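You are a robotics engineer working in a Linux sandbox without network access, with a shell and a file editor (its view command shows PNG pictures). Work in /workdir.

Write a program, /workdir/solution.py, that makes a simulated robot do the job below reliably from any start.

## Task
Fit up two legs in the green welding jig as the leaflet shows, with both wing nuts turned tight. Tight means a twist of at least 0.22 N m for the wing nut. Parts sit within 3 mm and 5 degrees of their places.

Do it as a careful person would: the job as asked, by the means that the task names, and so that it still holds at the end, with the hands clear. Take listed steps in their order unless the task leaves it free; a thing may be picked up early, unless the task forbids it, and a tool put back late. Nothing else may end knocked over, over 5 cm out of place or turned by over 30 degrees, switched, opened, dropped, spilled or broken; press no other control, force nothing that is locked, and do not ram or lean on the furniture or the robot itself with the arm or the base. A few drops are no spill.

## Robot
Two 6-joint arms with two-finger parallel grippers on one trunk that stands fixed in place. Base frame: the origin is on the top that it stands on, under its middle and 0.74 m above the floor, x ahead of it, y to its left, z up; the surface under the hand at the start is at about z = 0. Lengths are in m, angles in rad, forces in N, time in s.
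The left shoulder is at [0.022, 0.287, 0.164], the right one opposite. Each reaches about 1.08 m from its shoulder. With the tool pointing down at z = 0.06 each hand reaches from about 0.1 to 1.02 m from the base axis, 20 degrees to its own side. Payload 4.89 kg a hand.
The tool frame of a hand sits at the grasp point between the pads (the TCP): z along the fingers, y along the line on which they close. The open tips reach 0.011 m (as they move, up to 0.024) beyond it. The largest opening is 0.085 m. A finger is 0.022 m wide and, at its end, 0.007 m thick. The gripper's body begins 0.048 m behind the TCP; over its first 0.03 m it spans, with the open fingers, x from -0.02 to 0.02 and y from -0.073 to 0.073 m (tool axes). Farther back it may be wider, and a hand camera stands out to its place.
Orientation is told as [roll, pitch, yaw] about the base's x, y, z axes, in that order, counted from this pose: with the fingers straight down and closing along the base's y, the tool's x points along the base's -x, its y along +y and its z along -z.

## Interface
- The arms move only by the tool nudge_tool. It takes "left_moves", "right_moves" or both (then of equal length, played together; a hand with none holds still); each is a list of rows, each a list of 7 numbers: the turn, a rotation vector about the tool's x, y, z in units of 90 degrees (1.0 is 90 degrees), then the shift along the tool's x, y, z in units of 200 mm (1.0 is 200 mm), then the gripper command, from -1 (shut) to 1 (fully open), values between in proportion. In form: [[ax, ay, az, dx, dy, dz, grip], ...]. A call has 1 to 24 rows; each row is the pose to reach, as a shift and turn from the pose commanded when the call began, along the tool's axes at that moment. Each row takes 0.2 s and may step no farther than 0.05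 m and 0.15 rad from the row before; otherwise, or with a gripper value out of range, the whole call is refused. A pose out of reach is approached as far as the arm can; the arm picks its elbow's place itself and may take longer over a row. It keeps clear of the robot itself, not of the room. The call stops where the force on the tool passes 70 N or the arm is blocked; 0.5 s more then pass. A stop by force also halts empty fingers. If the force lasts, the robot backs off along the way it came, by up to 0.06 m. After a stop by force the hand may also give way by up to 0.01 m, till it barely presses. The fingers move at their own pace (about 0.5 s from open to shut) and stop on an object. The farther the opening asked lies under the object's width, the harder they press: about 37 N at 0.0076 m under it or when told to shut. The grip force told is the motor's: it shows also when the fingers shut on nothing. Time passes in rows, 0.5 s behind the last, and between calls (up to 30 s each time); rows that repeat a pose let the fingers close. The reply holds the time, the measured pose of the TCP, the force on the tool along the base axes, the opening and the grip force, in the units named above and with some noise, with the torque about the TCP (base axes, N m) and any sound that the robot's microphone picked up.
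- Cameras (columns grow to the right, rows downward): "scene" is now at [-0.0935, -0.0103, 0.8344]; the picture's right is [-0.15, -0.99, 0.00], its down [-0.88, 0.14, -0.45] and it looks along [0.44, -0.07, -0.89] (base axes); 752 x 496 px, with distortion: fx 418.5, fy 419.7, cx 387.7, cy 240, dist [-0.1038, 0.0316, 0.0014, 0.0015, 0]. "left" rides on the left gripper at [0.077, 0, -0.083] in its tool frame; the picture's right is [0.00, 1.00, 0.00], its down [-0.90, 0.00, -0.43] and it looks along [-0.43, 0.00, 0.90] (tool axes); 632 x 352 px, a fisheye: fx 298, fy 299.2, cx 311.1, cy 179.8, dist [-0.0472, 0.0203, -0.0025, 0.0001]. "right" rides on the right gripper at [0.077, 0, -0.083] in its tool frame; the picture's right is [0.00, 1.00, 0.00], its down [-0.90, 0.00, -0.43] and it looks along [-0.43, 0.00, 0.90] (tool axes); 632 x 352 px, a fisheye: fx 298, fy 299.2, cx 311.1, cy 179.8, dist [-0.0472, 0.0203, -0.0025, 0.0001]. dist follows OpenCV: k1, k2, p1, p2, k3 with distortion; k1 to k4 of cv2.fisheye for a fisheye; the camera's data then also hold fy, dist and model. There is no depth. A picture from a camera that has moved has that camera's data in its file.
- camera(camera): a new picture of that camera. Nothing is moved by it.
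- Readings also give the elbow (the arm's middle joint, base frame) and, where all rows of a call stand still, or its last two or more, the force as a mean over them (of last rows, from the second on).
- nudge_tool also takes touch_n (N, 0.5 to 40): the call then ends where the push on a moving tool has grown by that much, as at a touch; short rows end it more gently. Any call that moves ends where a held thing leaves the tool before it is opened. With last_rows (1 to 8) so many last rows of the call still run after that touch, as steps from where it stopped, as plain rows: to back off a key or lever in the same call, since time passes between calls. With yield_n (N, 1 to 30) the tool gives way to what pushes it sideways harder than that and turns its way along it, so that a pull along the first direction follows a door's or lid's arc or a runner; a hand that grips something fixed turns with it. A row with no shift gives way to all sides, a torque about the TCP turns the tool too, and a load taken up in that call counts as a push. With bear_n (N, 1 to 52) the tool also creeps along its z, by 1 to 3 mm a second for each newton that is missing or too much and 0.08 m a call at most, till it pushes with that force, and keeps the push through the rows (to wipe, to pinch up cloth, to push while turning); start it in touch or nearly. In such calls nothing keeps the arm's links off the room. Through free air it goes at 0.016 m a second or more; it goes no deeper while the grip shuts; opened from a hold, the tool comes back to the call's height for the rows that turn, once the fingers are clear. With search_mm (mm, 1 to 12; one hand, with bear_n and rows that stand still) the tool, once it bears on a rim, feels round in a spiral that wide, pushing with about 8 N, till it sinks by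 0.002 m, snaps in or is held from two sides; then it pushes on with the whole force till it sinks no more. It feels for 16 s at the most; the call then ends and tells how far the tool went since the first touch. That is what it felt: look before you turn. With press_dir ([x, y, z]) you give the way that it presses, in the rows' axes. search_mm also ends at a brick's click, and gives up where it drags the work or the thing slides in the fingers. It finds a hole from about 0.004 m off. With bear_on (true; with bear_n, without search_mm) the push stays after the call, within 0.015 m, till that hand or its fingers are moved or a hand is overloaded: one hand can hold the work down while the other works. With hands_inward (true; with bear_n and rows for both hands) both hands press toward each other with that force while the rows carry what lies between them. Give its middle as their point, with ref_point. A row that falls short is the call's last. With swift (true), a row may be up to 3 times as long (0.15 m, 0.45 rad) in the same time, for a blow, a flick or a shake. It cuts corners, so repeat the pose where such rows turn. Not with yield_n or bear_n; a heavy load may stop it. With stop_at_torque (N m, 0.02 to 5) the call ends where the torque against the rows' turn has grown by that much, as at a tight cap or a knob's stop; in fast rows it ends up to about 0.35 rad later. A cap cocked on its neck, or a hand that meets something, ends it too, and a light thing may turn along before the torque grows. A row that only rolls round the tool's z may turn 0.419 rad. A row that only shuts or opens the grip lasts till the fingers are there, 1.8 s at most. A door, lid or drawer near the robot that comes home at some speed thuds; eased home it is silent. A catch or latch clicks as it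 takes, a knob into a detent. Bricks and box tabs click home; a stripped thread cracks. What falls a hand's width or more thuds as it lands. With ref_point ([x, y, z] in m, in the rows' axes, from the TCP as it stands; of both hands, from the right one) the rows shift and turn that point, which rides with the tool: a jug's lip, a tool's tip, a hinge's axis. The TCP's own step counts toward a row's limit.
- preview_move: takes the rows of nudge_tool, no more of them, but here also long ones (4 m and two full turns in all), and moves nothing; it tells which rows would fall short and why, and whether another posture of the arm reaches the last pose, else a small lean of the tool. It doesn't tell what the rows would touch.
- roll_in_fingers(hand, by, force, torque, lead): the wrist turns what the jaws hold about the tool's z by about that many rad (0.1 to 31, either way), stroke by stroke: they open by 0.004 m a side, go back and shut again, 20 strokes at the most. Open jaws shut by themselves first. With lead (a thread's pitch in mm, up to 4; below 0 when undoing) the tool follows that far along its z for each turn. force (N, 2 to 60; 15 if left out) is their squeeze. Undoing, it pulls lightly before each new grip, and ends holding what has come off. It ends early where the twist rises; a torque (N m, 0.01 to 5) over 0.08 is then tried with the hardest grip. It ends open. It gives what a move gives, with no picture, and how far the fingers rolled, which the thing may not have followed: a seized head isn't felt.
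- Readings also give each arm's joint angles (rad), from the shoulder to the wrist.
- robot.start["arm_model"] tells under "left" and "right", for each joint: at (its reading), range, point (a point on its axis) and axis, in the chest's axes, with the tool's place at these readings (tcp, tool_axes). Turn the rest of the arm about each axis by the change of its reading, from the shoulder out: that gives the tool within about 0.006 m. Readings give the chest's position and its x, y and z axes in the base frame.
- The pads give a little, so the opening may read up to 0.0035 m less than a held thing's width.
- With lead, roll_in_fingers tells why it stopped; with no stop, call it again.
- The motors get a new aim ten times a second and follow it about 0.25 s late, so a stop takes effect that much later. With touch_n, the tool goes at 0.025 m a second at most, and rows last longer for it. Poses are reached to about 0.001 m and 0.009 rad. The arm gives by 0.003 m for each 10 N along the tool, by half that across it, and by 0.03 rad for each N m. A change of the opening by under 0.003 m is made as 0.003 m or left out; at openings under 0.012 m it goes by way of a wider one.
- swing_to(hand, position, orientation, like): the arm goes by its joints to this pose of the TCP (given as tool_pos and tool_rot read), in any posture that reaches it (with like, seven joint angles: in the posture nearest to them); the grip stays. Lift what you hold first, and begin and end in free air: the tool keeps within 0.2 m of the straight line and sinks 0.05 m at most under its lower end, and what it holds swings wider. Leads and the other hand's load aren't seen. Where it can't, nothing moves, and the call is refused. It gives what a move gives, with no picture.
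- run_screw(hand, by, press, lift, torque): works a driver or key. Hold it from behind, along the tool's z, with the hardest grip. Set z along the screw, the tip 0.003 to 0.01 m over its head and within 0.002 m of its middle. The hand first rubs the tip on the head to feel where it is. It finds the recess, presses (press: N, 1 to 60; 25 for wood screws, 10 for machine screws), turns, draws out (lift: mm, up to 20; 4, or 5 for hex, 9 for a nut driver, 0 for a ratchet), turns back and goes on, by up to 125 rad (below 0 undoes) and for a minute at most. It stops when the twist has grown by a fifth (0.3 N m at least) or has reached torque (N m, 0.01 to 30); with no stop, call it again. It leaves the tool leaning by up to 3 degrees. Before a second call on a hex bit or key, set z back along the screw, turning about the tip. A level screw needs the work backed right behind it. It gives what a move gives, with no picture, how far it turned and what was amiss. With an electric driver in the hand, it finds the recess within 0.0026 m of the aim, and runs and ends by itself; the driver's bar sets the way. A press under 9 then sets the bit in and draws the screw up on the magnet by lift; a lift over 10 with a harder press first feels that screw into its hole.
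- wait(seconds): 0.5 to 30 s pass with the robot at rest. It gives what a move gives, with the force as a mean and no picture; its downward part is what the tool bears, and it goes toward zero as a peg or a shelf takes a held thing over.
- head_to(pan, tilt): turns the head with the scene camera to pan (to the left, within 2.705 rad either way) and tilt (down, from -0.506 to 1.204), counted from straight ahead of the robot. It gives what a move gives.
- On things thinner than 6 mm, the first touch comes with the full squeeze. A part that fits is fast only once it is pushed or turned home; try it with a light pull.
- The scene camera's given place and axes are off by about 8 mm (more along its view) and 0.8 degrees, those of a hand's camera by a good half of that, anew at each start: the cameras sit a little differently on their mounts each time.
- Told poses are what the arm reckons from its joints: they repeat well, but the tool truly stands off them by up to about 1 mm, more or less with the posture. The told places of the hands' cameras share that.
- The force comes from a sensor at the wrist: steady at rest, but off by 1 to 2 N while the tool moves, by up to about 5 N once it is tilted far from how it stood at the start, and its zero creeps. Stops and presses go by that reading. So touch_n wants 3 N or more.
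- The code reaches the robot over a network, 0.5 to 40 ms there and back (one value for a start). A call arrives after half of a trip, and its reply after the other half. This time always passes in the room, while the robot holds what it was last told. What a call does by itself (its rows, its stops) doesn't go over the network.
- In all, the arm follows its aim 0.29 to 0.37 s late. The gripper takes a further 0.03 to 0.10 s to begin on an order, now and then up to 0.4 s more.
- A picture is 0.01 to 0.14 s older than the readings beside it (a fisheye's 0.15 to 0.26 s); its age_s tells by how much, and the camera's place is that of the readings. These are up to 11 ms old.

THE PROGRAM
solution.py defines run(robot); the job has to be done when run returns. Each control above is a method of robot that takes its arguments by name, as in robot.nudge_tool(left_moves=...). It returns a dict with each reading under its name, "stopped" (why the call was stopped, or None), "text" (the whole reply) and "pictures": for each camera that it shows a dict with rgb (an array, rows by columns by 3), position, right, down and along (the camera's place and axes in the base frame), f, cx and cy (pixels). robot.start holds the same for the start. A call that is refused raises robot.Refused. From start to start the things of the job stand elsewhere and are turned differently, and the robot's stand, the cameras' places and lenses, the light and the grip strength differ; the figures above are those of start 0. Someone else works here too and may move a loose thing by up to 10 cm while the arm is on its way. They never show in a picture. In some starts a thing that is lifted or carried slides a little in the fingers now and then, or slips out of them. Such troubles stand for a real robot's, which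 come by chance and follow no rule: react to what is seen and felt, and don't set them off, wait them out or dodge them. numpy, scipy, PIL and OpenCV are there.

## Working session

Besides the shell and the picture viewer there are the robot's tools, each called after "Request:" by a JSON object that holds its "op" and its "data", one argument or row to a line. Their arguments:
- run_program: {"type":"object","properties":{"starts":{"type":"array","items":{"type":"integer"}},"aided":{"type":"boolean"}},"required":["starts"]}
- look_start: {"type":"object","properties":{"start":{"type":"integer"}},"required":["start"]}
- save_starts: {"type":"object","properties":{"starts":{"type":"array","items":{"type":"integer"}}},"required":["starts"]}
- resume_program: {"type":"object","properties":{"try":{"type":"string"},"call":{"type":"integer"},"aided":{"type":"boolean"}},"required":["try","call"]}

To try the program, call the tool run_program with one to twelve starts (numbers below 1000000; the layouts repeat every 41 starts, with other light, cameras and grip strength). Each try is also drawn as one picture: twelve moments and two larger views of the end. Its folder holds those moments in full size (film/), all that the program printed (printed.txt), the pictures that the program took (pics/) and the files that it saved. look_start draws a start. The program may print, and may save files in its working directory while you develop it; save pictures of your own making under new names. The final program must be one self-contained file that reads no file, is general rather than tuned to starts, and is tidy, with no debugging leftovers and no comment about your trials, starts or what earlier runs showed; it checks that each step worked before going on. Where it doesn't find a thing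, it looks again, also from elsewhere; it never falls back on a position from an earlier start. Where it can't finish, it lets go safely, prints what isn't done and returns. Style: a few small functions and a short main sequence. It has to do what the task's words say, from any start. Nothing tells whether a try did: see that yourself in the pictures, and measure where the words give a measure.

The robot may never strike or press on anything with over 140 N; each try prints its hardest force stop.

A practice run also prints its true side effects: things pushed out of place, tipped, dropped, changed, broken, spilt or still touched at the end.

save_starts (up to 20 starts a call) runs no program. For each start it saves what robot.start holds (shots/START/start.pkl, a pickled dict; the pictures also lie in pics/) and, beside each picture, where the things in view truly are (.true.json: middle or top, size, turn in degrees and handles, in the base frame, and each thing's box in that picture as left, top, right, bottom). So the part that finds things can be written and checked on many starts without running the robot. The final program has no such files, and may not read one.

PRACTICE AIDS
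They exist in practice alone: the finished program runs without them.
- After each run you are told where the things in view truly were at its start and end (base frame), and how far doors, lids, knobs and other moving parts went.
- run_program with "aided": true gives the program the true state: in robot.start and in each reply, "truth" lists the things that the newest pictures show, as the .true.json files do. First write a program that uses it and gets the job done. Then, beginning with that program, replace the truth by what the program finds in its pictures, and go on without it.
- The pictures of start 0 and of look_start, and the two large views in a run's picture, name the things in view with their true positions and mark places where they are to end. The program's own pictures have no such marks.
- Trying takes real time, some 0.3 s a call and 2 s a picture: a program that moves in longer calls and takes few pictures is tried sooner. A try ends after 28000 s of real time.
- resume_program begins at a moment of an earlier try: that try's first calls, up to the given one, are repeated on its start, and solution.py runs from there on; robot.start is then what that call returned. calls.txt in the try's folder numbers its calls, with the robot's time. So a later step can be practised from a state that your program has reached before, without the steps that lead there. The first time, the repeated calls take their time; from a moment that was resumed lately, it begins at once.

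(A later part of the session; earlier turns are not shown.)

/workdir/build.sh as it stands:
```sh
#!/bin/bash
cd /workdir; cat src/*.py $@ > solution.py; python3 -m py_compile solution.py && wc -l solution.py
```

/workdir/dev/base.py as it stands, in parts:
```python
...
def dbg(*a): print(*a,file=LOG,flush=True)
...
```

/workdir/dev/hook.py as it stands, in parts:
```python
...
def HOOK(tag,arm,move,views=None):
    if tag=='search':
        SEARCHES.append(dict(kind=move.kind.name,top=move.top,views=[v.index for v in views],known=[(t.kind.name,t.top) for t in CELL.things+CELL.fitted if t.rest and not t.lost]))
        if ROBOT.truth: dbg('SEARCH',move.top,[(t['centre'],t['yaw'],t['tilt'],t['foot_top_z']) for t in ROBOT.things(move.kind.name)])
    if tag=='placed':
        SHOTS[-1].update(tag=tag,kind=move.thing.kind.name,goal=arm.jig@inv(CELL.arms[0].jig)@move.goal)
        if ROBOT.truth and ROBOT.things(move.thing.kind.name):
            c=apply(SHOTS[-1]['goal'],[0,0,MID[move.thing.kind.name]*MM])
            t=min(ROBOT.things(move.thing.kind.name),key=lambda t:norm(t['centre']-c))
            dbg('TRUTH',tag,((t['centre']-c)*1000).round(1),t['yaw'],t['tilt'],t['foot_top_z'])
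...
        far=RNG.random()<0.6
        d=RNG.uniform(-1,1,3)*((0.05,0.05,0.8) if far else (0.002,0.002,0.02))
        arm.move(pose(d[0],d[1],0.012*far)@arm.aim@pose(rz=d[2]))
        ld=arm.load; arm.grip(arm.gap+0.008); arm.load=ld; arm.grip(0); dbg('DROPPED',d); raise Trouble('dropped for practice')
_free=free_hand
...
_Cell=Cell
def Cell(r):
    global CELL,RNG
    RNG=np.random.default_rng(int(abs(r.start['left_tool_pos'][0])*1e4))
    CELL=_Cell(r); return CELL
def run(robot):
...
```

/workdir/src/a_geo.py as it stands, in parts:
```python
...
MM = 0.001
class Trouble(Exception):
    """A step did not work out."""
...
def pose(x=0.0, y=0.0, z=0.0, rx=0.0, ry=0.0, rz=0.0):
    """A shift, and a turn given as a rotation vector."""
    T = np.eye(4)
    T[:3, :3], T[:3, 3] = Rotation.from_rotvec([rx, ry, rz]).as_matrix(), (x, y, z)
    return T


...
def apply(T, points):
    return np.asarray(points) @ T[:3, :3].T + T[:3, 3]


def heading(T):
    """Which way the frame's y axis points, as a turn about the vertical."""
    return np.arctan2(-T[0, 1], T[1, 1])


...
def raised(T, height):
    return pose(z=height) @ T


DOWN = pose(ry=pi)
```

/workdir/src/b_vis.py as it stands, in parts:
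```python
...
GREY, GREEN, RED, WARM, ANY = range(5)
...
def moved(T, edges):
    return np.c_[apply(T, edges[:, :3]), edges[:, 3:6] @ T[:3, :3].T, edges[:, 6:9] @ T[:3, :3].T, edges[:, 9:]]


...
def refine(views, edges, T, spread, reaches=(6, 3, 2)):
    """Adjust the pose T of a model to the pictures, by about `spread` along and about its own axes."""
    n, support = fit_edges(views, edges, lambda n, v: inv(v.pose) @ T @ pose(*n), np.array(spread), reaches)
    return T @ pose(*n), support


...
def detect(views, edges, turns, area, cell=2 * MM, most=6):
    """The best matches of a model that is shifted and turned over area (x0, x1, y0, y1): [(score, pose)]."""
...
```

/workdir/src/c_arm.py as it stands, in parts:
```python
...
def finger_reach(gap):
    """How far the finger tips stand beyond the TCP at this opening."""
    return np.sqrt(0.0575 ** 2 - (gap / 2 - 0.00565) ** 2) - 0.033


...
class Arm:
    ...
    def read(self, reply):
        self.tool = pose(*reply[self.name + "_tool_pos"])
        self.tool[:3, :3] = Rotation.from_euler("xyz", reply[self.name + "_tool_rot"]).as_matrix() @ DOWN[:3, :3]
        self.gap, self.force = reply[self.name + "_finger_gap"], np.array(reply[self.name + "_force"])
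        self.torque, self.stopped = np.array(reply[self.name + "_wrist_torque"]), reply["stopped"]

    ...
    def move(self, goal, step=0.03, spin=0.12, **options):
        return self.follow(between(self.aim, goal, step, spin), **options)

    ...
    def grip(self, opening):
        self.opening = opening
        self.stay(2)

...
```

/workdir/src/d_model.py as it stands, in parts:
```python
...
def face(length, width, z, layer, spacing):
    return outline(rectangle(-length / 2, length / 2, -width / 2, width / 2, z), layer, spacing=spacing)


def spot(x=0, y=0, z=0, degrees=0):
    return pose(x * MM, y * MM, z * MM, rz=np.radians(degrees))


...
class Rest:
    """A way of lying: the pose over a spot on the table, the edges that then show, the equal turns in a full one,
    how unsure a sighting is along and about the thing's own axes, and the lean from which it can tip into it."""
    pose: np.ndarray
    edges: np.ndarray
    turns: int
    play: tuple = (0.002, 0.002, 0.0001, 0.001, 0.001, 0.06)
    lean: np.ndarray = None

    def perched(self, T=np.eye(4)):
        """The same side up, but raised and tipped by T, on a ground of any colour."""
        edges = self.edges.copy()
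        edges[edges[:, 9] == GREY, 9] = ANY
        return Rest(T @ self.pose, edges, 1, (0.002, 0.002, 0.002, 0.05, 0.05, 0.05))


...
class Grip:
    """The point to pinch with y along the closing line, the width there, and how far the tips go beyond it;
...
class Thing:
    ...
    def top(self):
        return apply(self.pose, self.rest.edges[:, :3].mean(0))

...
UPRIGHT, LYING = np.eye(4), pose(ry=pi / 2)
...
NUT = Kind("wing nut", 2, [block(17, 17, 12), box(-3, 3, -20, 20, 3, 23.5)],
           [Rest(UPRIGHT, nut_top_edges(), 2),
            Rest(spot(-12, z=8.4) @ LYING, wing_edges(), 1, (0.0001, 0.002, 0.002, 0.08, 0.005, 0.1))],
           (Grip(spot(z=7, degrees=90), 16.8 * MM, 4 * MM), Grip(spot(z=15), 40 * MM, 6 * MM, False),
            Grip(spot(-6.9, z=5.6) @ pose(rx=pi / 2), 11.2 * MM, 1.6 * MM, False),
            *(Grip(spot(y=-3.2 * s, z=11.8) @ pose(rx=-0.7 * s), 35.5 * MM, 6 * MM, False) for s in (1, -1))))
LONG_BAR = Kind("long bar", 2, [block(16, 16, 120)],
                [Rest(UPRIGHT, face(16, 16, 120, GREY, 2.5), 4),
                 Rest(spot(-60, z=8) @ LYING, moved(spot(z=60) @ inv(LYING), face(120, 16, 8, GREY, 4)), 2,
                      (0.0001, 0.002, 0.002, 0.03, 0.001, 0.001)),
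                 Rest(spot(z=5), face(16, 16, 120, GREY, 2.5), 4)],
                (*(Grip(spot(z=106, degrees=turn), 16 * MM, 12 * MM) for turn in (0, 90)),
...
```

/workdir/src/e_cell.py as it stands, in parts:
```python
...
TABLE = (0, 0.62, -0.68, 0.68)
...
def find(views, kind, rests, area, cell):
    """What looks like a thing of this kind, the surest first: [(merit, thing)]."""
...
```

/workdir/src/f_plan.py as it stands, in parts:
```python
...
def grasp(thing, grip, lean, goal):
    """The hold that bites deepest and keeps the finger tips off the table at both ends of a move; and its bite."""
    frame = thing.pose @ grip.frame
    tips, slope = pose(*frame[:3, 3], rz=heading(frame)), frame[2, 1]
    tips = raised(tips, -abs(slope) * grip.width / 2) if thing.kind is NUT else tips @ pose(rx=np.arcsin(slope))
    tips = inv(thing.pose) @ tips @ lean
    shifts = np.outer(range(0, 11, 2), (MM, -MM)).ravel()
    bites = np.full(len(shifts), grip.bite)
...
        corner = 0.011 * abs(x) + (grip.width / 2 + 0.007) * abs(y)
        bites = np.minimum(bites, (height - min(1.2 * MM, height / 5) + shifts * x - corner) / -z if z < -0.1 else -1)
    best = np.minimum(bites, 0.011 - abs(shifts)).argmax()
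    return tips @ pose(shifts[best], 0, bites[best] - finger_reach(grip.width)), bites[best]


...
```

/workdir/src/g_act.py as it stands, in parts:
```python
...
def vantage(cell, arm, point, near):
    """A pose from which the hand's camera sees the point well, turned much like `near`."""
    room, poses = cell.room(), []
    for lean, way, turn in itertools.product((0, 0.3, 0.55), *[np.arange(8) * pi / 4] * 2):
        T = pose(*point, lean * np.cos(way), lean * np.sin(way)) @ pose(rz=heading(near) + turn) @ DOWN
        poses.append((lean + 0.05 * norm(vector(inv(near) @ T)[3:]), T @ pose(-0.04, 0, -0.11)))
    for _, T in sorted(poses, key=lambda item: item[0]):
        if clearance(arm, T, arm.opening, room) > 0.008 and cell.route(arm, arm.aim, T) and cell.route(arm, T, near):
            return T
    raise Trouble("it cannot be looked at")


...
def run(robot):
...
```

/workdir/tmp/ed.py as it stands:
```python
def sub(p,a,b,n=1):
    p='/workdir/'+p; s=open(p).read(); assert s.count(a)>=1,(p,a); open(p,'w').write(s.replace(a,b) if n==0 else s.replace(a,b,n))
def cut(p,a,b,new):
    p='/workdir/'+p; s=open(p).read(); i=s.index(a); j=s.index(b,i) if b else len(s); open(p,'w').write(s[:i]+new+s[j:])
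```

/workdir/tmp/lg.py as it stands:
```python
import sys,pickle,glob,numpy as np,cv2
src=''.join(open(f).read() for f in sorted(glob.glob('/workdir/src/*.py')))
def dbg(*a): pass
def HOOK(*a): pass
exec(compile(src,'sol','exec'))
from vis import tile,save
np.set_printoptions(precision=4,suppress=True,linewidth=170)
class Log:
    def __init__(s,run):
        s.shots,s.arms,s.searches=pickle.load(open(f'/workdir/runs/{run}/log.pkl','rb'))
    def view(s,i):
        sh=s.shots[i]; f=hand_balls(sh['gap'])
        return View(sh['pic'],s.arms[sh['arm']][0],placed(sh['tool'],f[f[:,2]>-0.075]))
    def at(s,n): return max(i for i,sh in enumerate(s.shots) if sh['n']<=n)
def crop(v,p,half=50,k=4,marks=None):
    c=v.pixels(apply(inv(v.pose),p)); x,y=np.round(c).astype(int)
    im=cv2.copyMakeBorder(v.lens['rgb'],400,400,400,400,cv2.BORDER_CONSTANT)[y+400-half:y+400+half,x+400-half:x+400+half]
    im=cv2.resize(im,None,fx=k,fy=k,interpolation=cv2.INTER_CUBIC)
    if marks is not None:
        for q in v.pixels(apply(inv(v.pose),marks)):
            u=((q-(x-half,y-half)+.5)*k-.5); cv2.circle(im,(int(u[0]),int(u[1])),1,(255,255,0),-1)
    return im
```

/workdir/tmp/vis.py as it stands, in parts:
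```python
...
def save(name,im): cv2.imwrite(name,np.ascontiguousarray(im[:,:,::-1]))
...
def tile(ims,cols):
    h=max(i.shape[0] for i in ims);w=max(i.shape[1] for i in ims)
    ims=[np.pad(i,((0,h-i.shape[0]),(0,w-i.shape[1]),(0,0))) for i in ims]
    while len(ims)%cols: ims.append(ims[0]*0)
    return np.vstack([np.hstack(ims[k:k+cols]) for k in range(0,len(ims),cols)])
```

Request:
{"op": "run_program", "data": {
  "starts": [8,10,11,0],
  "aided": true
}}

```text
start 8: the program ran to its end; ended at 1195 s after 563 calls; force stops 0; side effects: none; picture: runs/020_start8/film.png
truly, at the start (base frame, m): fixing plate middle [0.392, 0.359, 0.02], turned -73.0 degrees; short bar middle [0.288, 0.385, 0.008], turned -106.0 degrees; short bar middle [0.369, 0.205, 0.008], turned -80.0 degrees; long bar middle [0.493, -0.202, 0.065], turned -98.0 degrees; clamp bridge middle [0.171, -0.251, 0.01], turned -71.0 degrees; fixing plate middle [0.419, 0.273, 0.02], turned -73.0 degrees; short bar middle [0.235, 0.245, 0.008], turned -81.0 degrees; short bar middle [0.17, 0.145, 0.008], turned -119.0 degrees; long bar middle [0.485, -0.261, 0.065], turned -98.0 degrees; clamp bridge middle [0.47, -0.032, 0.01], turned -139.0 degrees; wing nut middle [0.367, -0.284, 0.009], turned 67.0 degrees; wing nut middle [0.491, -0.38, 0.009], turned 158.0 degrees; leaflet middle [0.657, 0.077, 0.133], turned -88.0 degrees; plate stand middle [0.406, 0.316, 0.012], turned -73.0 degrees; post block middle [0.489, -0.231, 0.014], turned -98.0 degrees
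truly, at the end (base frame, m): fixing plate middle [0.343, 0.077, 0.026], turned -90.0 degrees; short bar middle [0.331, -0.04, 0.032], turned 90.0 degrees; short bar middle [0.38, 0.089, 0.032], turned 0.0 degrees; long bar middle [0.38, -0.04, 0.084], turned 90.0 degrees; clamp bridge middle [0.344, -0.077, 0.038], turned -45.0 degrees; fixing plate middle [0.343, -0.077, 0.026], turned 0.0 degrees; short bar middle [0.38, -0.09, 0.032], turned 0.0 degrees; short bar middle [0.331, 0.04, 0.032], turned 90.0 degrees; long bar middle [0.38, 0.04, 0.084], turned -90.0 degrees; clamp bridge middle [0.344, 0.077, 0.038], turned -135.0 degrees; wing nut middle [0.343, 0.077, 0.06], turned -170.0 degrees; wing nut middle [0.343, -0.077, 0.06], turned 120.0 degrees; plate stand middle [0.406, 0.316, 0.012], turned -73.0 degrees; post block middle [0.481, -0.23, 0.014], turned -112.0 degrees
fitted 12 t 1194.7 calls 563

start 10: the program ran to its end; ended at 1273 s after 628 calls; force stops 0; side effects: none; picture: runs/020_start10/film.png
truly, at the start (base frame, m): fixing plate middle [0.471, 0.275, 0.02], turned -73.0 degrees; short bar middle [0.143, 0.312, 0.008], turned -65.0 degrees; short bar middle [0.339, 0.28, 0.008], turned -98.0 degrees; long bar middle [0.382, -0.338, 0.065], turned -102.0 degrees; clamp bridge middle [0.275, -0.321, 0.01], turned 69.0 degrees; fixing plate middle [0.497, 0.189, 0.02], turned -73.0 degrees; short bar middle [0.193, 0.088, 0.008], turned -106.0 degrees; short bar middle [0.372, 0.149, 0.008], turned -108.0 degrees; long bar middle [0.37, -0.397, 0.065], turned -102.0 degrees; clamp bridge middle [0.185, -0.34, 0.01], turned 99.0 degrees; wing nut middle [0.346, -0.267, 0.009], turned -152.0 degrees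; wing nut middle [0.461, -0.392, 0.009], turned -168.0 degrees; leaflet middle [0.642, -0.088, 0.133], turned -95.0 degrees; post block middle [0.376, -0.367, 0.014], turned -102.0 degrees; plate stand middle [0.484, 0.232, 0.012], turned -73.0 degrees
truly, at the end (base frame, m): fixing plate middle [0.343, 0.027, 0.026], turned -90.0 degrees; short bar middle [0.38, -0.14, 0.032], turned -147.0 degrees; short bar middle [0.33, -0.01, 0.032], turned 90.0 degrees; long bar middle [0.38, -0.09, 0.084], turned -90.0 degrees; clamp bridge middle [0.342, 0.028, 0.038], turned 44.0 degrees; fixing plate middle [0.342, -0.127, 0.026], turned -89.0 degrees; short bar middle [0.38, 0.039, 0.032], turned -1.0 degrees; short bar middle [0.33, -0.091, 0.032], turned 90.0 degrees; long bar middle [0.38, -0.01, 0.084], turned -90.0 degrees; clamp bridge middle [0.342, -0.128, 0.038], turned -45.0 degrees; wing nut middle [0.343, 0.027, 0.06], turned 31.0 degrees; wing nut middle [0.343, -0.127, 0.06], turned -85.0 degrees; post block middle [0.375, -0.367, 0.014], turned -102.0 degrees; plate stand middle [0.484, 0.232, 0.012], turned -73.0 degrees
fitted 12 t 1272.9 calls 628

start 11: the program ran to its end; ended at 1271 s after 591 calls; force stops 0; side effects: none; picture: runs/020_start11/film.png
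truly, at the start (base frame, m): fixing plate middle [0.366, 0.365, 0.02], turned -74.0 degrees; short bar middle [0.17, 0.364, 0.008], turned -63.0 degrees; short bar middle [0.273, 0.366, 0.008], turned -116.0 degrees; long bar middle [0.42, -0.195, 0.065], turned -124.0 degrees; clamp bridge middle [0.16, -0.108, 0.01], turned -173.0 degrees; fixing plate middle [0.391, 0.279, 0.02], turned -74.0 degrees; short bar middle [0.275, 0.312, 0.008], turned -90.0 degrees; short bar middle [0.163, 0.202, 0.008], turned -89.0 degrees; long bar middle [0.386, -0.244, 0.065], turned -124.0 degrees; clamp bridge middle [0.455, 0.012, 0.01], turned 3.0 degrees; wing nut middle [0.58, -0.292, 0.009], turned 17.0 degrees; wing nut middle [0.281, -0.294, 0.009], turned 115.0 degrees; leaflet middle [0.636, 0.015, 0.133], turned -89.0 degrees; post block middle [0.403, -0.219, 0.014], turned -124.0 degrees; plate stand middle [0.379, 0.322, 0.012], turned -74.0 degrees
truly, at the end (base frame, m): fixing plate middle [0.344, 0.127, 0.026], turned -90.0 degrees; short bar middle [0.38, -0.039, 0.032], turned 0.0 degrees; short bar middle [0.38, 0.14, 0.032], turned 180.0 degrees; long bar middle [0.38, 0.01, 0.084], turned -90.0 degrees; clamp bridge middle [0.343, 0.127, 0.038], turned 45.0 degrees; fixing plate middle [0.344, -0.027, 0.026], turned 0.0 degrees; short bar middle [0.331, 0.01, 0.032], turned 90.0 degrees; short bar middle [0.331, 0.09, 0.032], turned 90.0 degrees; long bar middle [0.38, 0.09, 0.084], turned -90.0 degrees; clamp bridge middle [0.344, -0.027, 0.038], turned 135.0 degrees; wing nut middle [0.343, 0.127, 0.06], turned 97.0 degrees; wing nut middle [0.343, -0.027, 0.06], turned 157.0 degrees; plate stand middle [0.379, 0.322, 0.012], turned -74.0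 degrees; post block middle [0.402, -0.219, 0.014], turned -125.0 degrees
fitted 12 t 1271.2 calls 591

start 0: the program ran to its end; ended at 1185 s after 577 calls; force stops 0; side effects: none; picture: runs/020_start0/film.png
truly, at the start (base frame, m): fixing plate middle [0.36, 0.259, 0.02], turned -79.0 degrees; short bar middle [0.2, 0.333, 0.008], turned -90.0 degrees; short bar middle [0.177, 0.247, 0.008], turned -101.0 degrees; long bar middle [0.406, -0.319, 0.065], turned -93.0 degrees; clamp bridge middle [0.327, -0.48, 0.01], turned -82.0 degrees; fixing plate middle [0.376, 0.17, 0.02], turned -79.0 degrees; short bar middle [0.165, 0.107, 0.008], turned -90.0 degrees; short bar middle [0.192, 0.17, 0.008], turned -99.0 degrees; long bar middle [0.403, -0.379, 0.065], turned -93.0 degrees; clamp bridge middle [0.249, -0.355, 0.01], turned -88.0 degrees; wing nut middle [0.389, -0.219, 0.008], turned 11.0 degrees; wing nut middle [0.482, -0.387, 0.009], turned 44.0 degrees; leaflet middle [0.59, 0.072, 0.133], turned -103.0 degrees; plate stand middle [0.368, 0.215, 0.012], turned -79.0 degrees; post block middle [0.404, -0.349, 0.014], turned -93.0 degrees
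truly, at the end (base frame, m): fixing plate middle [0.343, 0.027, 0.026], turned -90.0 degrees; short bar middle [0.38, -0.14, 0.032], turned 0.0 degrees; short bar middle [0.331, -0.09, 0.032], turned -90.0 degrees; long bar middle [0.38, -0.09, 0.084], turned 180.0 degrees; clamp bridge middle [0.344, 0.026, 0.038], turned -135.0 degrees; fixing plate middle [0.344, -0.127, 0.026], turned -90.0 degrees; short bar middle [0.38, 0.039, 0.032], turned 0.0 degrees; short bar middle [0.331, -0.011, 0.032], turned 90.0 degrees; long bar middle [0.38, -0.011, 0.084], turned -180.0 degrees; clamp bridge middle [0.343, -0.127, 0.038], turned -45.0 degrees; wing nut middle [0.343, -0.127, 0.06], turned 97.0 degrees; wing nut middle [0.343, 0.027, 0.06], turned 94.0 degrees; post block middle [0.404, -0.348, 0.014], turned -92.0 degrees; plate stand middle [0.368, 0.215, 0.012], turned -79.0 degrees
fitted 12 t 1184.8 calls 577
```

```bash
cd /workdir; python3 tmp/sum.py 20
```

```text
== 020_start0
   off 0.7 0.8 0.8 0.4 0.3 0.7 0.9 0.8 0.9(13,0.48) 0.8(13,0.43) 1.1 0.7
== 020_start8
   #388 MEASURE wing nut 0.61 0.72 [ -0.    0.1   1.1   6.5   9.  507.5]
   #521 MEASURE long bar 0.63 0.55 [ -0.4   0.8   0.   -0.   -0.  -46.7]
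   #543 MEASURE long bar 0.76 0.48 [   0.1    0.7   -0.     0.     0.  -188.3]
   off 0.8 0.7 0.4 0.6 1.3 0.6 0.5 1.5 1.3(13,0.44) 1.4(13,0.51) 1.4 1.4
== 020_start10
   #185 short bar stopped in row 21 (left hand): the held thing left the tool; the commanded pose is | short bar left 3 1.14 [0.1427 0.3103 0.    ] [0.4  0.46 0.  
   #416 MEASURE wing nut 0.65 0.73 [  0.2   0.1   0.6  10.7 -11.3 519.9]
   #428 wing nut stopped in row 21 (right hand): the held thing left the tool; the commanded pose is | wing nut right 1 1.45 [ 0.462  -0.4041  0.0084] [ 0.54   -0.
   #454 wing nut the fingers did not close on it | wing nut right 1 1.15 [ 0.5084 -0.4458  0.0084] [ 0.54 -0.46
   #480 wing nut the fingers did not close on it | wing nut right 1 1.22 [ 0.5241 -0.4218  0.0084] [ 0.54 -0.44
   #588 MEASURE long bar 0.74 0.5 [ 0.3  0.3 -0.  -0.   0.  69.1]
   #610 MEASURE long bar 0.72 0.5 [  -0.6    0.7   -0.     0.    -0.  -131.4]
   off 1.6 1.2 1.3 1.3 0.3 1.3 2.5 0.6 1.7(13,0.44) 1.7(13,0.42) 1.8 1.8
== 020_start11
   #546 MEASURE long bar 0.65 0.62 [ -1.    0.6   0.    0.   -0.  -78.7]
   off 1.2 1.3 0.7 0.3 0.7 0.5 0.8 0.7 1.3(13,0.42) 1.1(13,0.47) 1.2 1.1
```

```bash
cd /workdir/tmp && cat > t.py <<'EOF'
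from lg import *
ims=[]
for run,n,p in(('020_start8',521,(.485,-.261,.125)),('020_start8',543,(.493,-.202,.125)),('020_start10',588,(.37,-.397,.125)),('020_start10',610,(.382,-.338,.125))):
    L=Log(run); i=L.at(n)
    ts=[t for t in L.shots[i]['truth'] if t['name']=='long bar']; t=min(ts,key=lambda t:norm(np.array(t['centre'][:2])-L.shots[i]['tool'][:2,3])); p=(*t['centre'][:2],.125)
    for j in(i-1,i): ims.append(crop(L.view(j),p,50,3))
L=Log('020_start10')
for n in(450,476):
    i=L.at(n+3); t=min([t for t in L.shots[i]['truth'] if t['name']=='wing nut'],key=lambda t:t['centre'][2]); print(t)
    for j in(i-1,i): ims.append(crop(L.view(j),t['centre'],50,3))
save('a.png',tile(ims,4))
EOF
python3 t.py; grep -A9 '^#44[89] \|^#47[45] ' ../runs/020_start10/dev.txt | grep -v 'camera\|wait\|FOUND' | cut -c1-170
```

```text
{'name': 'wing nut', 'centre': [0.501, -0.453, 0.008], 'size': [0.04, 0.017, 0.024], 'yaw': -44.0, 'tilt': 90, 'foot_top_z': [-0.004, 0.021]}
{'name': 'wing nut', 'centre': [0.526, -0.432, 0.008], 'size': [0.04, 0.017, 0.024], 'yaw': -176.0, 'tilt': 90, 'foot_top_z': [-0.004, 0.021]}
#449 t920.5 nudge r 20  [0.4661, -0.488, 0.0765] [-0.003, 0.958, -2.348] F [3.8, 3.0, -1.9] T [-0.08, 0.17, 0.06] gap 0.052 0.1
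MEASURE wing nut 0.89 0.86 [ -0.    0.1  -0.    3.9   0.  -34.1]
#452 t922.6 nudge r 2  [0.4884, -0.4652, 0.053] [-0.002, 0.956, -2.348] F [4.0, 3.1, -1.9] T [-0.1, 0.19, 0.07] gap 0.052 0.1
#453 t924.9 nudge r 8 {'touch_n': 6} [0.4892, -0.4651, 0.023] [-0.002, 0.956, -2.349] F [3.4, 3.5, -1.8] T [-0.12, 0.14, -0.02] gap 0.052 0.0
#454 t926.0 nudge r 2  [0.489, -0.4656, 0.0229] [0.0, 0.956, -2.348] F [3.6, 3.1, -1.8] T [-0.1, 0.18, 0.02] gap 0.0 17.7 stopped in row 2 (right hand): the held thing le
TROUBLE wing nut the fingers did not close on it
#455 t927.3 nudge r 2  [0.489, -0.4655, 0.023] [-0.002, 0.956, -2.348] F [3.9, 3.6, -1.0] T [-0.13, 0.19, 0.02] gap 0.012 0.1
#456 t929.6 nudge r 8  [0.4659, -0.4887, 0.0758] [0.0, 0.956, -2.348] F [4.0, 3.2, -2.4] T [-0.04, 0.15, 0.04] gap 0.012 0.1
--
#475 t957.4 nudge r 17  [0.5289, -0.4825, 0.0764] [0.005, 0.962, -1.498] F [3.0, 0.0, 0.6] T [-0.08, 0.26, 0.31] gap 0.052 0.0
MEASURE wing nut 0.94 0.98 [-0.   0.  -0.2  6.7 -0.  30.6]
#478 t959.6 nudge r 2  [0.5257, -0.4498, 0.0527] [0.006, 0.958, -1.499] F [2.8, -0.6, -0.1] T [0.05, 0.24, 0.3] gap 0.052 0.0
#479 t962.0 nudge r 8 {'touch_n': 6} [0.526, -0.4501, 0.023] [0.006, 0.958, -1.499] F [3.1, 0.0, 0.3] T [-0.05, 0.27, 0.32] gap 0.052 0.1
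#480 t963.6 nudge r 2  [0.526, -0.4502, 0.0231] [-0.007, 0.958, -1.51] F [2.9, -0.2, 0.1] T [0.0, 0.26, 0.31] gap 0.0 20.2
TROUBLE wing nut the fingers did not close on it
#481 t964.9 nudge r 2  [0.526, -0.4502, 0.0231] [-0.007, 0.958, -1.51] F [3.0, -0.1, 0.8] T [-0.03, 0.27, 0.33] gap 0.012 0.0
#482 t966.8 nudge r 6  [0.5282, -0.4831, 0.0758] [-0.007, 0.956, -1.51] F [2.9, 0.3, 0.0] T [-0.01, 0.25, 0.29] gap 0.012 0.2
```

View /workdir/tmp/a.png

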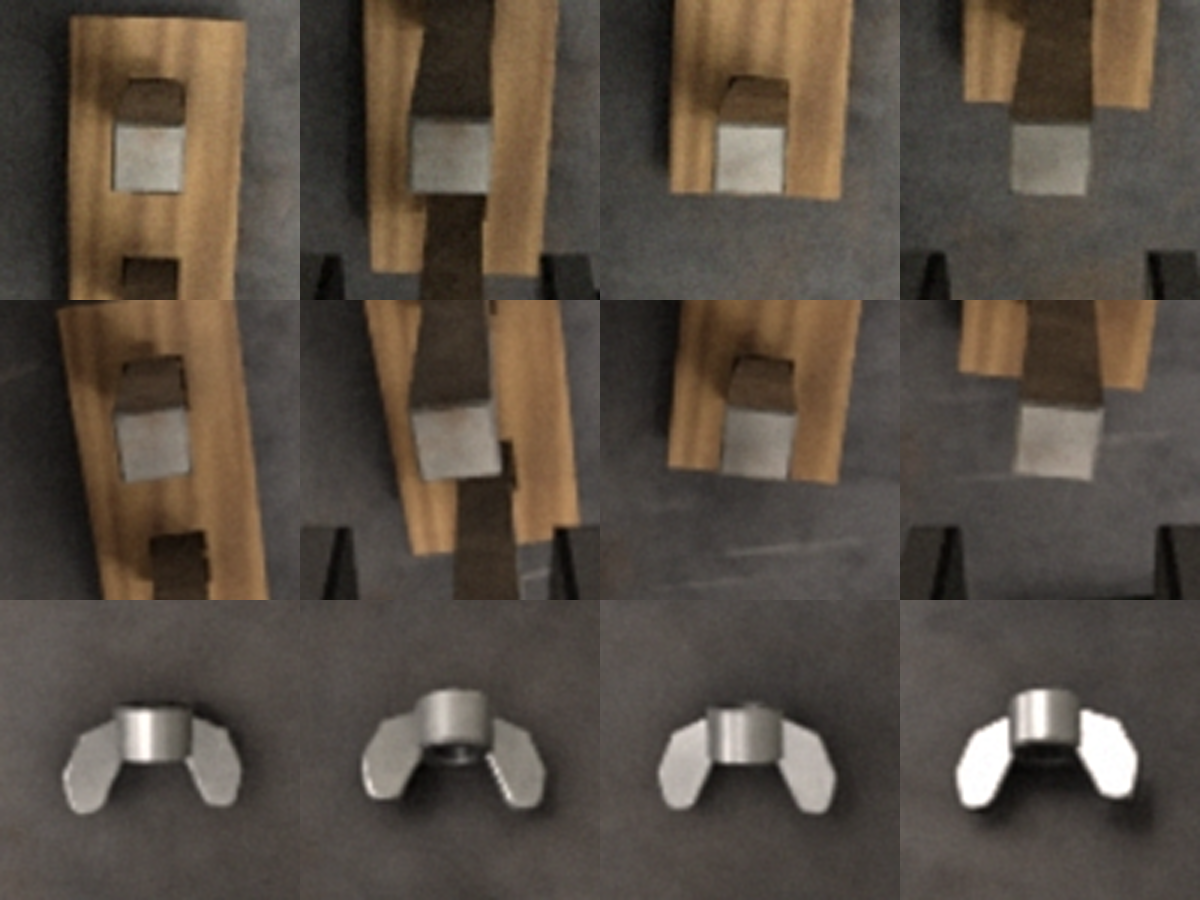

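```bash
cd /workdir/tmp && cat > t.py <<'EOF'
from lg import *
import re,ast
for run in('018_start3','020_start0','020_start8','020_start10','020_start11'):
    L=Log(run); lines=open(f'../runs/{run}/dev.txt').read().split('\n'); n=0; mv=None
    for k,l in enumerate(lines):
        if l[:1]=='#': n=int(l[1:].split()[0])
        if l.startswith('MOVE'): mv=l
        if l.startswith('MEASURE wing nut') and mv.split()[4]!='0' and lines[k+3].count('gap'):
            i=L.at(n); views=[L.view(i-1),L.view(i)]
            t=min([t for t in L.shots[i]['truth'] if t['name']=='wing nut'],key=lambda t:norm(np.array(t['centre'][:2])-L.shots[i]['tool'][:2,3]))
            x,y,_=t['centre']; r=NUT.rests[1]
            m,th=find(views,NUT,[r],(x-.01,x+.01,y-.01,y+.01),MM)[0]
            T,s=refine(views,r.edges,th.pose,r.play,(3,2,2))
            g=lines[k+3]; a=[ast.literal_eval(v) for v in re.findall(r'\[[^\]]*\]',g)[:2]]
            tool=pose(*a[0]); tool[:3,:3]=Rotation.from_euler('xyz',a[1]).as_matrix()@DOWN[:3,:3]
            tip=tool@pose(z=finger_reach(.04)); w=apply(T,[[0,.02,.015],[0,-.02,.015]])
            print(run[4:],n,'g',mv.split()[4],'tilt',round(np.degrees(np.arccos(-tool[2,2]))),'side',round(tool[:3,2]@T[:3,2],1),'roll',round(np.degrees(np.arcsin(T[2,1]))),'true',t['foot_top_z'][1],(apply(inv(tip),w)[:,[0,2]]*1000).round(1).tolist(),'corner',round((tip[2,3]-.011*abs(tip[2,0]))*1000,1),g[g.find('gap'):][:16],round(s,2))
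EOF
python3 t.py
```

```text
start3 293 g 1 tilt 0 side -0.0 roll -2 true 0.017 [[-3.5, -5.3], [-4.0, -6.5]] corner 2.5 gap 0.0396 29.7 0.83
start3 310 g 1 tilt 55 side -0.8 roll 10 true 0.021 [[-3.0, -7.2], [-8.4, -3.0]] corner 1.2 gap 0.0396 29.9 0.91
start3 411 g 1 tilt 0 side 0.0 roll -1 true 0.017 [[-3.9, -5.5], [-4.4, -6.3]] corner 2.5 gap 0.0396 29.5 0.81
start3 427 g 1 tilt 55 side -0.8 roll 6 true 0.021 [[-4.7, -6.0], [-8.3, -3.5]] corner 2.0 gap 0.0396 29.3 0.7
start0 315 g 1 tilt 55 side -0.8 roll -1 true 0.017 [[-6.3, -5.2], [-5.7, -5.6]] corner 1.2 gap 0.0395 36.7 0.98
start0 417 g 2 tilt 0 side -0.0 roll 7 true 0.021 [[-20.4, 5.1], [19.3, 10.1]] corner 16.0 gap 0.012 36.3 0.98
start0 434 g 1 tilt 55 side -0.8 roll 7 true 0.021 [[-3.6, -6.6], [-6.4, -2.7]] corner 0.8 gap 0.0393 36.9 0.78
start8 290 g 1 tilt 35 side -0.6 roll 0 true 0.017 [[3.5, -3.1], [3.3, -3.1]] corner 1.5 gap 0.0394 43.6 0.92
start8 394 g 1 tilt 0 side 0.0 roll 0 true 0.017 [[-3.8, -6.6], [-3.8, -6.4]] corner 1.9 gap 0.0394 43.3 0.89
start8 410 g 1 tilt 55 side -0.8 roll 13 true 0.021 [[-2.1, -6.7], [-9.4, -2.0]] corner 1.6 gap 0.0394 44.0 0.97
start10 319 g 1 tilt 35 side -0.6 roll -1 true 0.017 [[3.7, -3.1], [3.4, -3.6]] corner 1.4 gap 0.0396 24.9 0.81
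start10 423 g 1 tilt 15 side 0.3 roll 1 true 0.017 [[-5.7, -5.7], [-5.6, -5.0]] corner 1.8 gap 0.0396 24.5 0.81
start10 451 g 1 tilt 55 side -0.8 roll -8 true 0.021 [[-6.7, -2.4], [-2.1, -5.1]] corner 0.8 gap 0.0 17.7 sto 0.88
start10 477 g 1 tilt 55 side -0.8 roll 12 true 0.021 [[-0.8, -5.5], [-7.7, -0.7]] corner 1.1 gap 0.0 20.2 0.98
start11 321 g 1 tilt 55 side -0.8 roll 2 true 0.017 [[-5.0, -4.5], [-6.5, -4.0]] corner 1.6 gap 0.0394 30.5 0.84
start11 424 g 3 tilt 15 side -0.2 roll -1 true 0.017 [[-22.2, -8.5], [1.7, -2.9]] corner 2.7 gap 0.034 30.6 0.86
start11 440 g 1 tilt 55 side -0.8 roll -7 true 0.021 [[-8.6, -3.0], [-4.8, -6.0]] corner 2.3 gap 0.0394 31.0 0.69
```

```bash
cd /workdir/tmp && cat > t.py <<'EOF'
from lg import *
cases=[]
for run in('018_start3','020_start0','020_start8','020_start10','020_start11'):
    L=Log(run); n=0
    for l in open(f'../runs/{run}/dev.txt'):
        if l[0]=='#': n=int(l[1:].split()[0])
        if l.startswith('MEASURE long bar'):
            i=L.at(n); t=min([t for t in L.shots[i]['truth'] if t['name']=='long bar'],key=lambda t:norm(np.array(t['centre'][:2])-L.shots[i]['tool'][:2,3]))
            if t['foot_top_z'][0]<.01: cases.append((run[4:],[L.view(i-1),L.view(i)],t))
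M={'grey':face(16,16,120,GREY,2.5),'any':face(16,16,120,ANY,2.5),'any2':face(16,16,120,ANY,1.5)}
for name,e in M.items():
    o=[]
    for run,views,t in cases:
        x,y,_=t['centre']; z=t['foot_top_z'][0]
        f=detect(views,moved(pose(z=z),e),np.arange(0,pi/2,.05),(x-.015,x+.015,y-.015,y+.015),MM)
        T,s=refine(views,e,f[0][1]@pose(z=z),LONG_BAR.rests[0].play,(4,2))
        d=(np.degrees(heading(T))-t['yaw']+45)%90-45
        o.append(f"{f[0][0]:.2f}/{s:.2f}/{d:4.1f}")
    print(f'{name:5}',*o)
for run in('018_start3','020_start0','020_start8','020_start10','020_start11'):
    L=Log(run); views=[L.view(i) for i in range(18)]
    for name in('grey','any'):
        print(run,name,[(round(m,2),*t.top[:2].round(2).tolist()) for m,t in find(views,LONG_BAR,[Rest(spot(z=5),M[name],4)],TABLE,2*MM)[:4]])
EOF
python3 t.py | sed 's/np.float[0-9]*//g'
```

```text
grey  0.86/0.85/-1.6 0.85/0.80/-1.6 0.83/0.60/ 2.2 0.84/0.85/ 2.0 0.67/0.53/-1.3 0.76/0.53/-0.9 0.75/0.55/-2.2 0.73/0.47/-2.3 0.67/0.56/-12.2 0.80/0.62/ 1.8
any   0.92/0.85/-1.6 0.90/0.80/-1.6 0.93/0.62/ 2.2 0.93/0.85/ 1.1 0.80/0.52/ 1.1 0.88/0.53/-0.7 0.80/0.50/-0.0 0.92/0.60/-2.8 0.75/0.59/-3.5 0.91/0.62/ 1.8
any2  0.91/0.81/-0.1 0.86/0.86/-0.4 0.87/0.58/ 1.1 0.85/0.91/-0.3 0.72/0.53/ 0.7 0.81/0.51/ 0.4 0.70/0.46/ 1.7 0.87/0.61/-2.5 0.71/0.63/-4.4 0.87/0.62/ 1.6
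018_start3 grey [((0.87), 0.32, -0.26), ((0.86), 0.33, -0.32), ((0.53), 0.13, 0.53), ((0.4), 0.26, -0.62)]
018_start3 any [((0.88), 0.32, -0.26), ((0.84), 0.33, -0.32), ((0.54), 0.26, -0.6), ((0.52), 0.19, 0.44)]
020_start0 grey [((0.82), 0.41, -0.32), ((0.76), 0.4, -0.38), ((0.59), 0.21, -0.6), ((0.5), 0.15, -0.59)]
020_start0 any [((0.83), 0.4, -0.38), ((0.82), 0.41, -0.32), ((0.5), 0.19, 0.44), ((0.44), 0.34, -0.47)]
020_start8 grey [((0.94), 0.49, -0.26), ((0.87), 0.49, -0.2), ((0.56), 0.21, -0.56), ((0.51), 0.24, -0.56)]
020_start8 any [((0.95), 0.49, -0.26), ((0.9), 0.49, -0.2), ((0.47), 0.22, -0.56), ((0.46), 0.26, -0.58)]
020_start10 grey [((0.82), 0.38, -0.34), ((0.77), 0.37, -0.4), ((0.44), 0.11, -0.36), ((0.41), 0.25, -0.38)]
020_start10 any [((0.82), 0.38, -0.34), ((0.79), 0.37, -0.4), ((0.54), 0.19, 0.44), ((0.53), 0.28, -0.62)]
020_start11 grey [((0.87), 0.42, -0.19), ((0.82), 0.39, -0.24), ((0.61), 0.16, -0.53), ((0.53), 0.52, -0.67)]
020_start11 any [((0.89), 0.42, -0.19), ((0.83), 0.39, -0.24), ((0.52), 0.52, -0.67), ((0.46), 0.46, -0.52)]
```

```bash
cd /workdir/tmp && python3 - <<'EOF'
s=open('t.py').read()
s=s[:s.index("M={")]+'''
for name,e,play,re in(('any',face(16,16,120,ANY,2),(.002,.002,.002,.001,.001,.2),(4,2)),('any15',face(15.4,15.4,120,ANY,2),(.002,.002,.002,.001,.001,.2),(4,2)),('z0',face(15.4,15.4,120,ANY,2),(.002,.002,.0001,.001,.001,.2),(4,2))):
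    o=[]
    for run,views,t in cases:
        x,y,_=t['centre']; z=t['foot_top_z'][0]
        f=detect(views,moved(pose(z=z),e),np.arange(0,pi/2,.05),(x-.015,x+.015,y-.015,y+.015),MM)
        T,s=refine(views,e,f[0][1]@pose(z=z),play,re)
        d=(np.degrees(heading(T))-t['yaw']+45)%90-45
        o.append(f"{f[0][0]:.2f}/{s:.2f}/{d:4.1f}/{(T[2,3]-z)*1000:.1f}")
    print(f'{name:5}',*o)
ims=[]
for run,views,t in cases[4:8]:
    x,y,_=t['centre']; z=t['foot_top_z'][0]
    f=detect(views,moved(pose(z=z),e),np.arange(0,pi/2,.05),(x-.015,x+.015,y-.015,y+.015),MM)
    T,s=refine(views,e,f[0][1]@pose(z=z),play,re)
    ims+=[crop(v,(x,y,.125),25,6,apply(T,e[:,:3])) for v in views]
save('a.png',tile(ims,4))
'''
open('t.py','w').write(s)
EOF
python3 t.py
```

```text
any   0.92/0.88/ 1.0/-1.1 0.89/0.88/-0.0/-0.7 0.90/0.68/ 0.2/-1.2 0.90/0.94/ 0.1/-1.1 0.78/0.48/ 1.1/0.2 0.88/0.50/-0.6/-1.1 0.75/0.54/ 0.4/-0.9 0.86/0.57/-3.3/-0.4 0.72/0.57/-0.4/-0.1 0.88/0.62/ 0.7/-0.3
any15 0.94/1.00/ 0.3/-0.5 0.93/0.98/ 0.1/-0.1 0.93/0.93/ 0.5/-1.5 0.91/0.97/-0.1/-0.3 0.83/0.73/ 0.1/-1.4 0.90/0.77/-0.6/-1.3 0.81/0.79/ 0.2/-0.9 0.89/0.77/-4.2/-0.4 0.79/0.61/-0.6/0.1 0.93/0.89/-0.3/-1.1
z0    0.94/1.00/ 0.0/-0.0 0.93/0.96/ 0.2/-0.0 0.93/0.89/ 0.1/-0.0 0.91/0.97/-0.0/-0.0 0.83/0.72/ 0.3/-0.0 0.90/0.70/ 0.2/-0.0 0.81/0.77/-0.1/-0.0 0.89/0.78/-3.8/-0.0 0.79/0.61/-1.0/0.0 0.93/0.96/ 1.4/-0.0
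```

View /workdir/tmp/a.png

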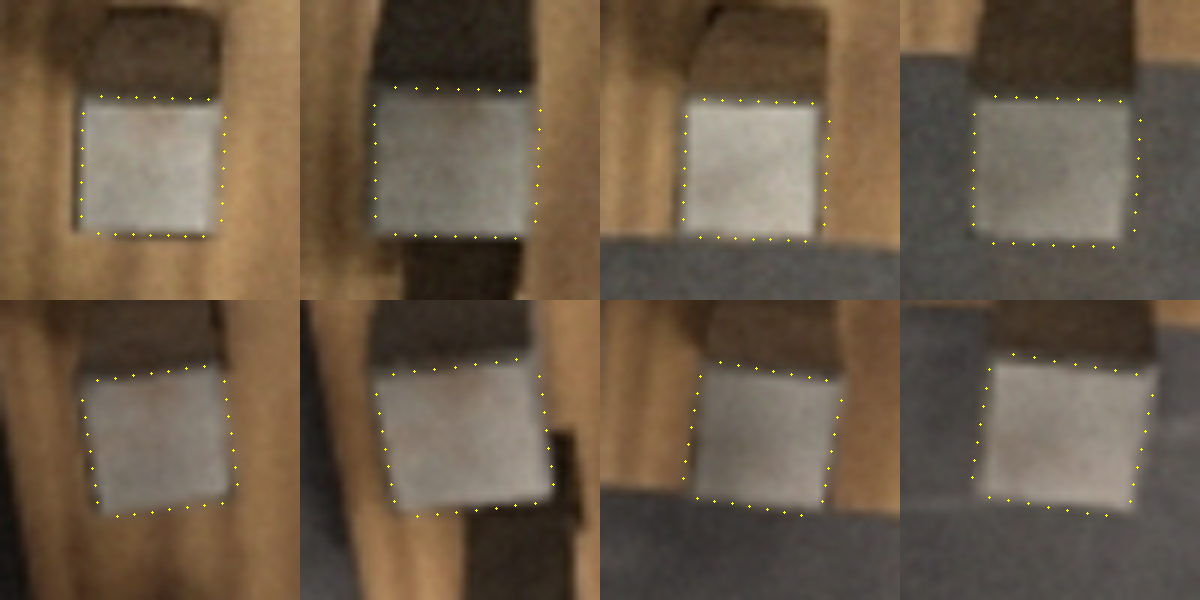

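```bash
cd /workdir/tmp && cat > e.py <<'EOF'
from ed import *
p='src/d_model.py'
sub(p,'''                [Rest(UPRIGHT, face(16, 16, 120, GREY, 2.5), 4),''','''                [Rest(UPRIGHT, face(15, 15, 120, ANY, 2), 4),''')
sub(p,'''Rest(spot(z=5), face(16, 16, 120, GREY, 2.5), 4)],''','''Rest(spot(z=5), face(15, 15, 120, ANY, 2), 4)],''')
sub(p,'(0.002, 0.002, 0.0001, 0.001, 0.001, 0.06)','(0.002, 0.002, 0.0001, 0.001, 0.001, 0.15)')
sub(p,'(0.0001, 0.002, 0.002, 0.08, 0.005, 0.1))','(0.0001, 0.002, 0.002, 0.08, 0.005, 0.2))')
sub(p,'Grip(spot(z=15), 40 * MM, 6 * MM, False)','Grip(spot(4, z=15), 40 * MM, 3.2 * MM, False)')
p='src/f_plan.py'
cut(p,'    tips, slope = pose(','    best = np.minimum','''    slope = 0 if thing.kind is NUT else np.arcsin(frame[2, 1])
    tips = inv(thing.pose) @ pose(*frame[:3, 3], rz=heading(frame)) @ pose(rx=slope) @ lean
    shifts = np.outer(np.arange(0, 10.1, 0.5), (MM, -MM)).ravel()
    bites = np.full(len(shifts), grip.bite)
    for x, y, z, height in ((T @ tips)[2] for T in (thing.pose, goal, *grip.floors)):
        corner = 0.011 * abs(x) + (grip.width / 2 + 0.007) * abs(y)
        bites = np.minimum(bites, (height - min(1.2 * MM, height / 7) + shifts * x - corner) / -z if z < -0.1 else -1)
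''')
sub('src/g_act.py','T @ pose(-0.04, 0, -0.11)))','T @ pose(-0.05, 0.05 * arm.side, -0.11)))')
p='dev/hook.py'
cut(p,"    if tag=='hover' and DROP","_free=",'''    if tag=='hover' and DROP and not move.result and CELL.doubt==0 and RNG.random()<DROP:
        d=RNG.uniform(-1,1,3)*(0.07,0.09,0.6)*RNG.choice((0.3,1))
        arm.move(raised(arm.aim,0.03)); arm.move(pose(d[0],d[1])@arm.aim@pose(rz=d[2]),touch_n=5)
        ld=arm.load; arm.grip(arm.gap+0.008); arm.grip(0); dbg('DROPPED',d); raise Trouble('dropped for practice')
''')
sub(p,'DROP=0;','DROP=0.6;')
sub(p,"""    if tag=='placed':""","""        dbg('SEARCHNO',len(SEARCHES)-1)
    if tag=='placed':""")
EOF
python3 e.py; cd ..; ./build.sh dev/base.py dev/hook.py; cd tmp; (timeout 550 python3 plan.py n 0 1 2 3 > p1.txt 2>&1 &  timeout 550 python3 plan.py n 4 5 6 7 > p2.txt 2>&1; wait); cat p1.txt p2.txt
```

```text
1145 solution.py
0 l l l l <lg0 30 c0.7>l <lg1 35 c0.9>l <rg0 15 c0.6>r <rg2 30 c1.0>r <rg1 0 c1.6><rg1 55 c1.2>r <rg2 15 c2.6><rg1 55 c1.2>r r r 41
1 l l <lg0 15 c0.5>l <lg3 0 c0.7>l <lg2 35 c1.1>l - <rg0 15 c0.4>r <rg1 15 c0.5>r <rg1 55 c1.2>r <rg3 15 c1.5><rg1 55 c1.0>r r r 31
2 l l <lg0 15 c0.5>l <lg0 15 c0.5>l <lg0 15 c0.6>l <lg1 30 c0.9>l r <rg4 15 c1.8>r <rg1 55 c1.2>r <rg1 15 c1.3><rg1 55 c1.0>r r r 46
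3 l r l l l <lg3 35 c1.1>l l <rg3 45 c1.2>r <rg1 0 c1.4><rg1 55 c1.0>r <rg1 0 c1.5><rg1 55 c1.0>r r r 47
4 l l l <lg0 15 c0.4>l <lg1 15 c0.6>l <lg0 30 c0.7>l r <rg0 15 c0.5>r <rg1 55 c1.0>r - r r 25
5 l l r <lg0 15 c0.4>l <rg0 15 c0.5>r <lg3 15 c0.8>l <rg0 15 c0.4>r <rg4 55 c2.0>r <rg1 30 c1.7><rg1 55 c1.0>r <rg2 30 c1.8><rg1 55 c0.9>r r r 49
6 l l r <lg0 15 c0.6>l <lg1 30 c0.9>l <lg1 45 c1.3>l l r <rg1 0 c1.3><rg1 55 c1.1>r <rg1 0 c1.5><rg1 55 c1.0>r r r 59
7 l l <lg0 15 c0.4>l <lg1 30 c0.6>l <lg3 30 c0.9>l <lg1 55 c1.8>l l <rg0 15 c0.4>r <rg1 15 c1.5><rg1 55 c1.0>r <rg2 35 c2.6><rg1 55 c1.0>r r r 37
```

```bash
cd /workdir/tmp && cat > e.py <<'EOF'
from ed import *
p='dev/hook.py'
sub(p,"CELL.doubt==0 and RNG","CELL.doubt==0 and len(CELL.fitted)>=FIRST and RNG")
sub(p,"global CELL,RNG","global CELL,RNG,FIRST")
sub(p,"    CELL=_Cell(r)","    FIRST=RNG.choice((0,2,6,8,10))\n    CELL=_Cell(r)")
sub(p,'DROP=0.6;','DROP=0.8;')
EOF
python3 e.py; cd ..; ./build.sh dev/base.py dev/hook.py
```

```text
1146 solution.py
```

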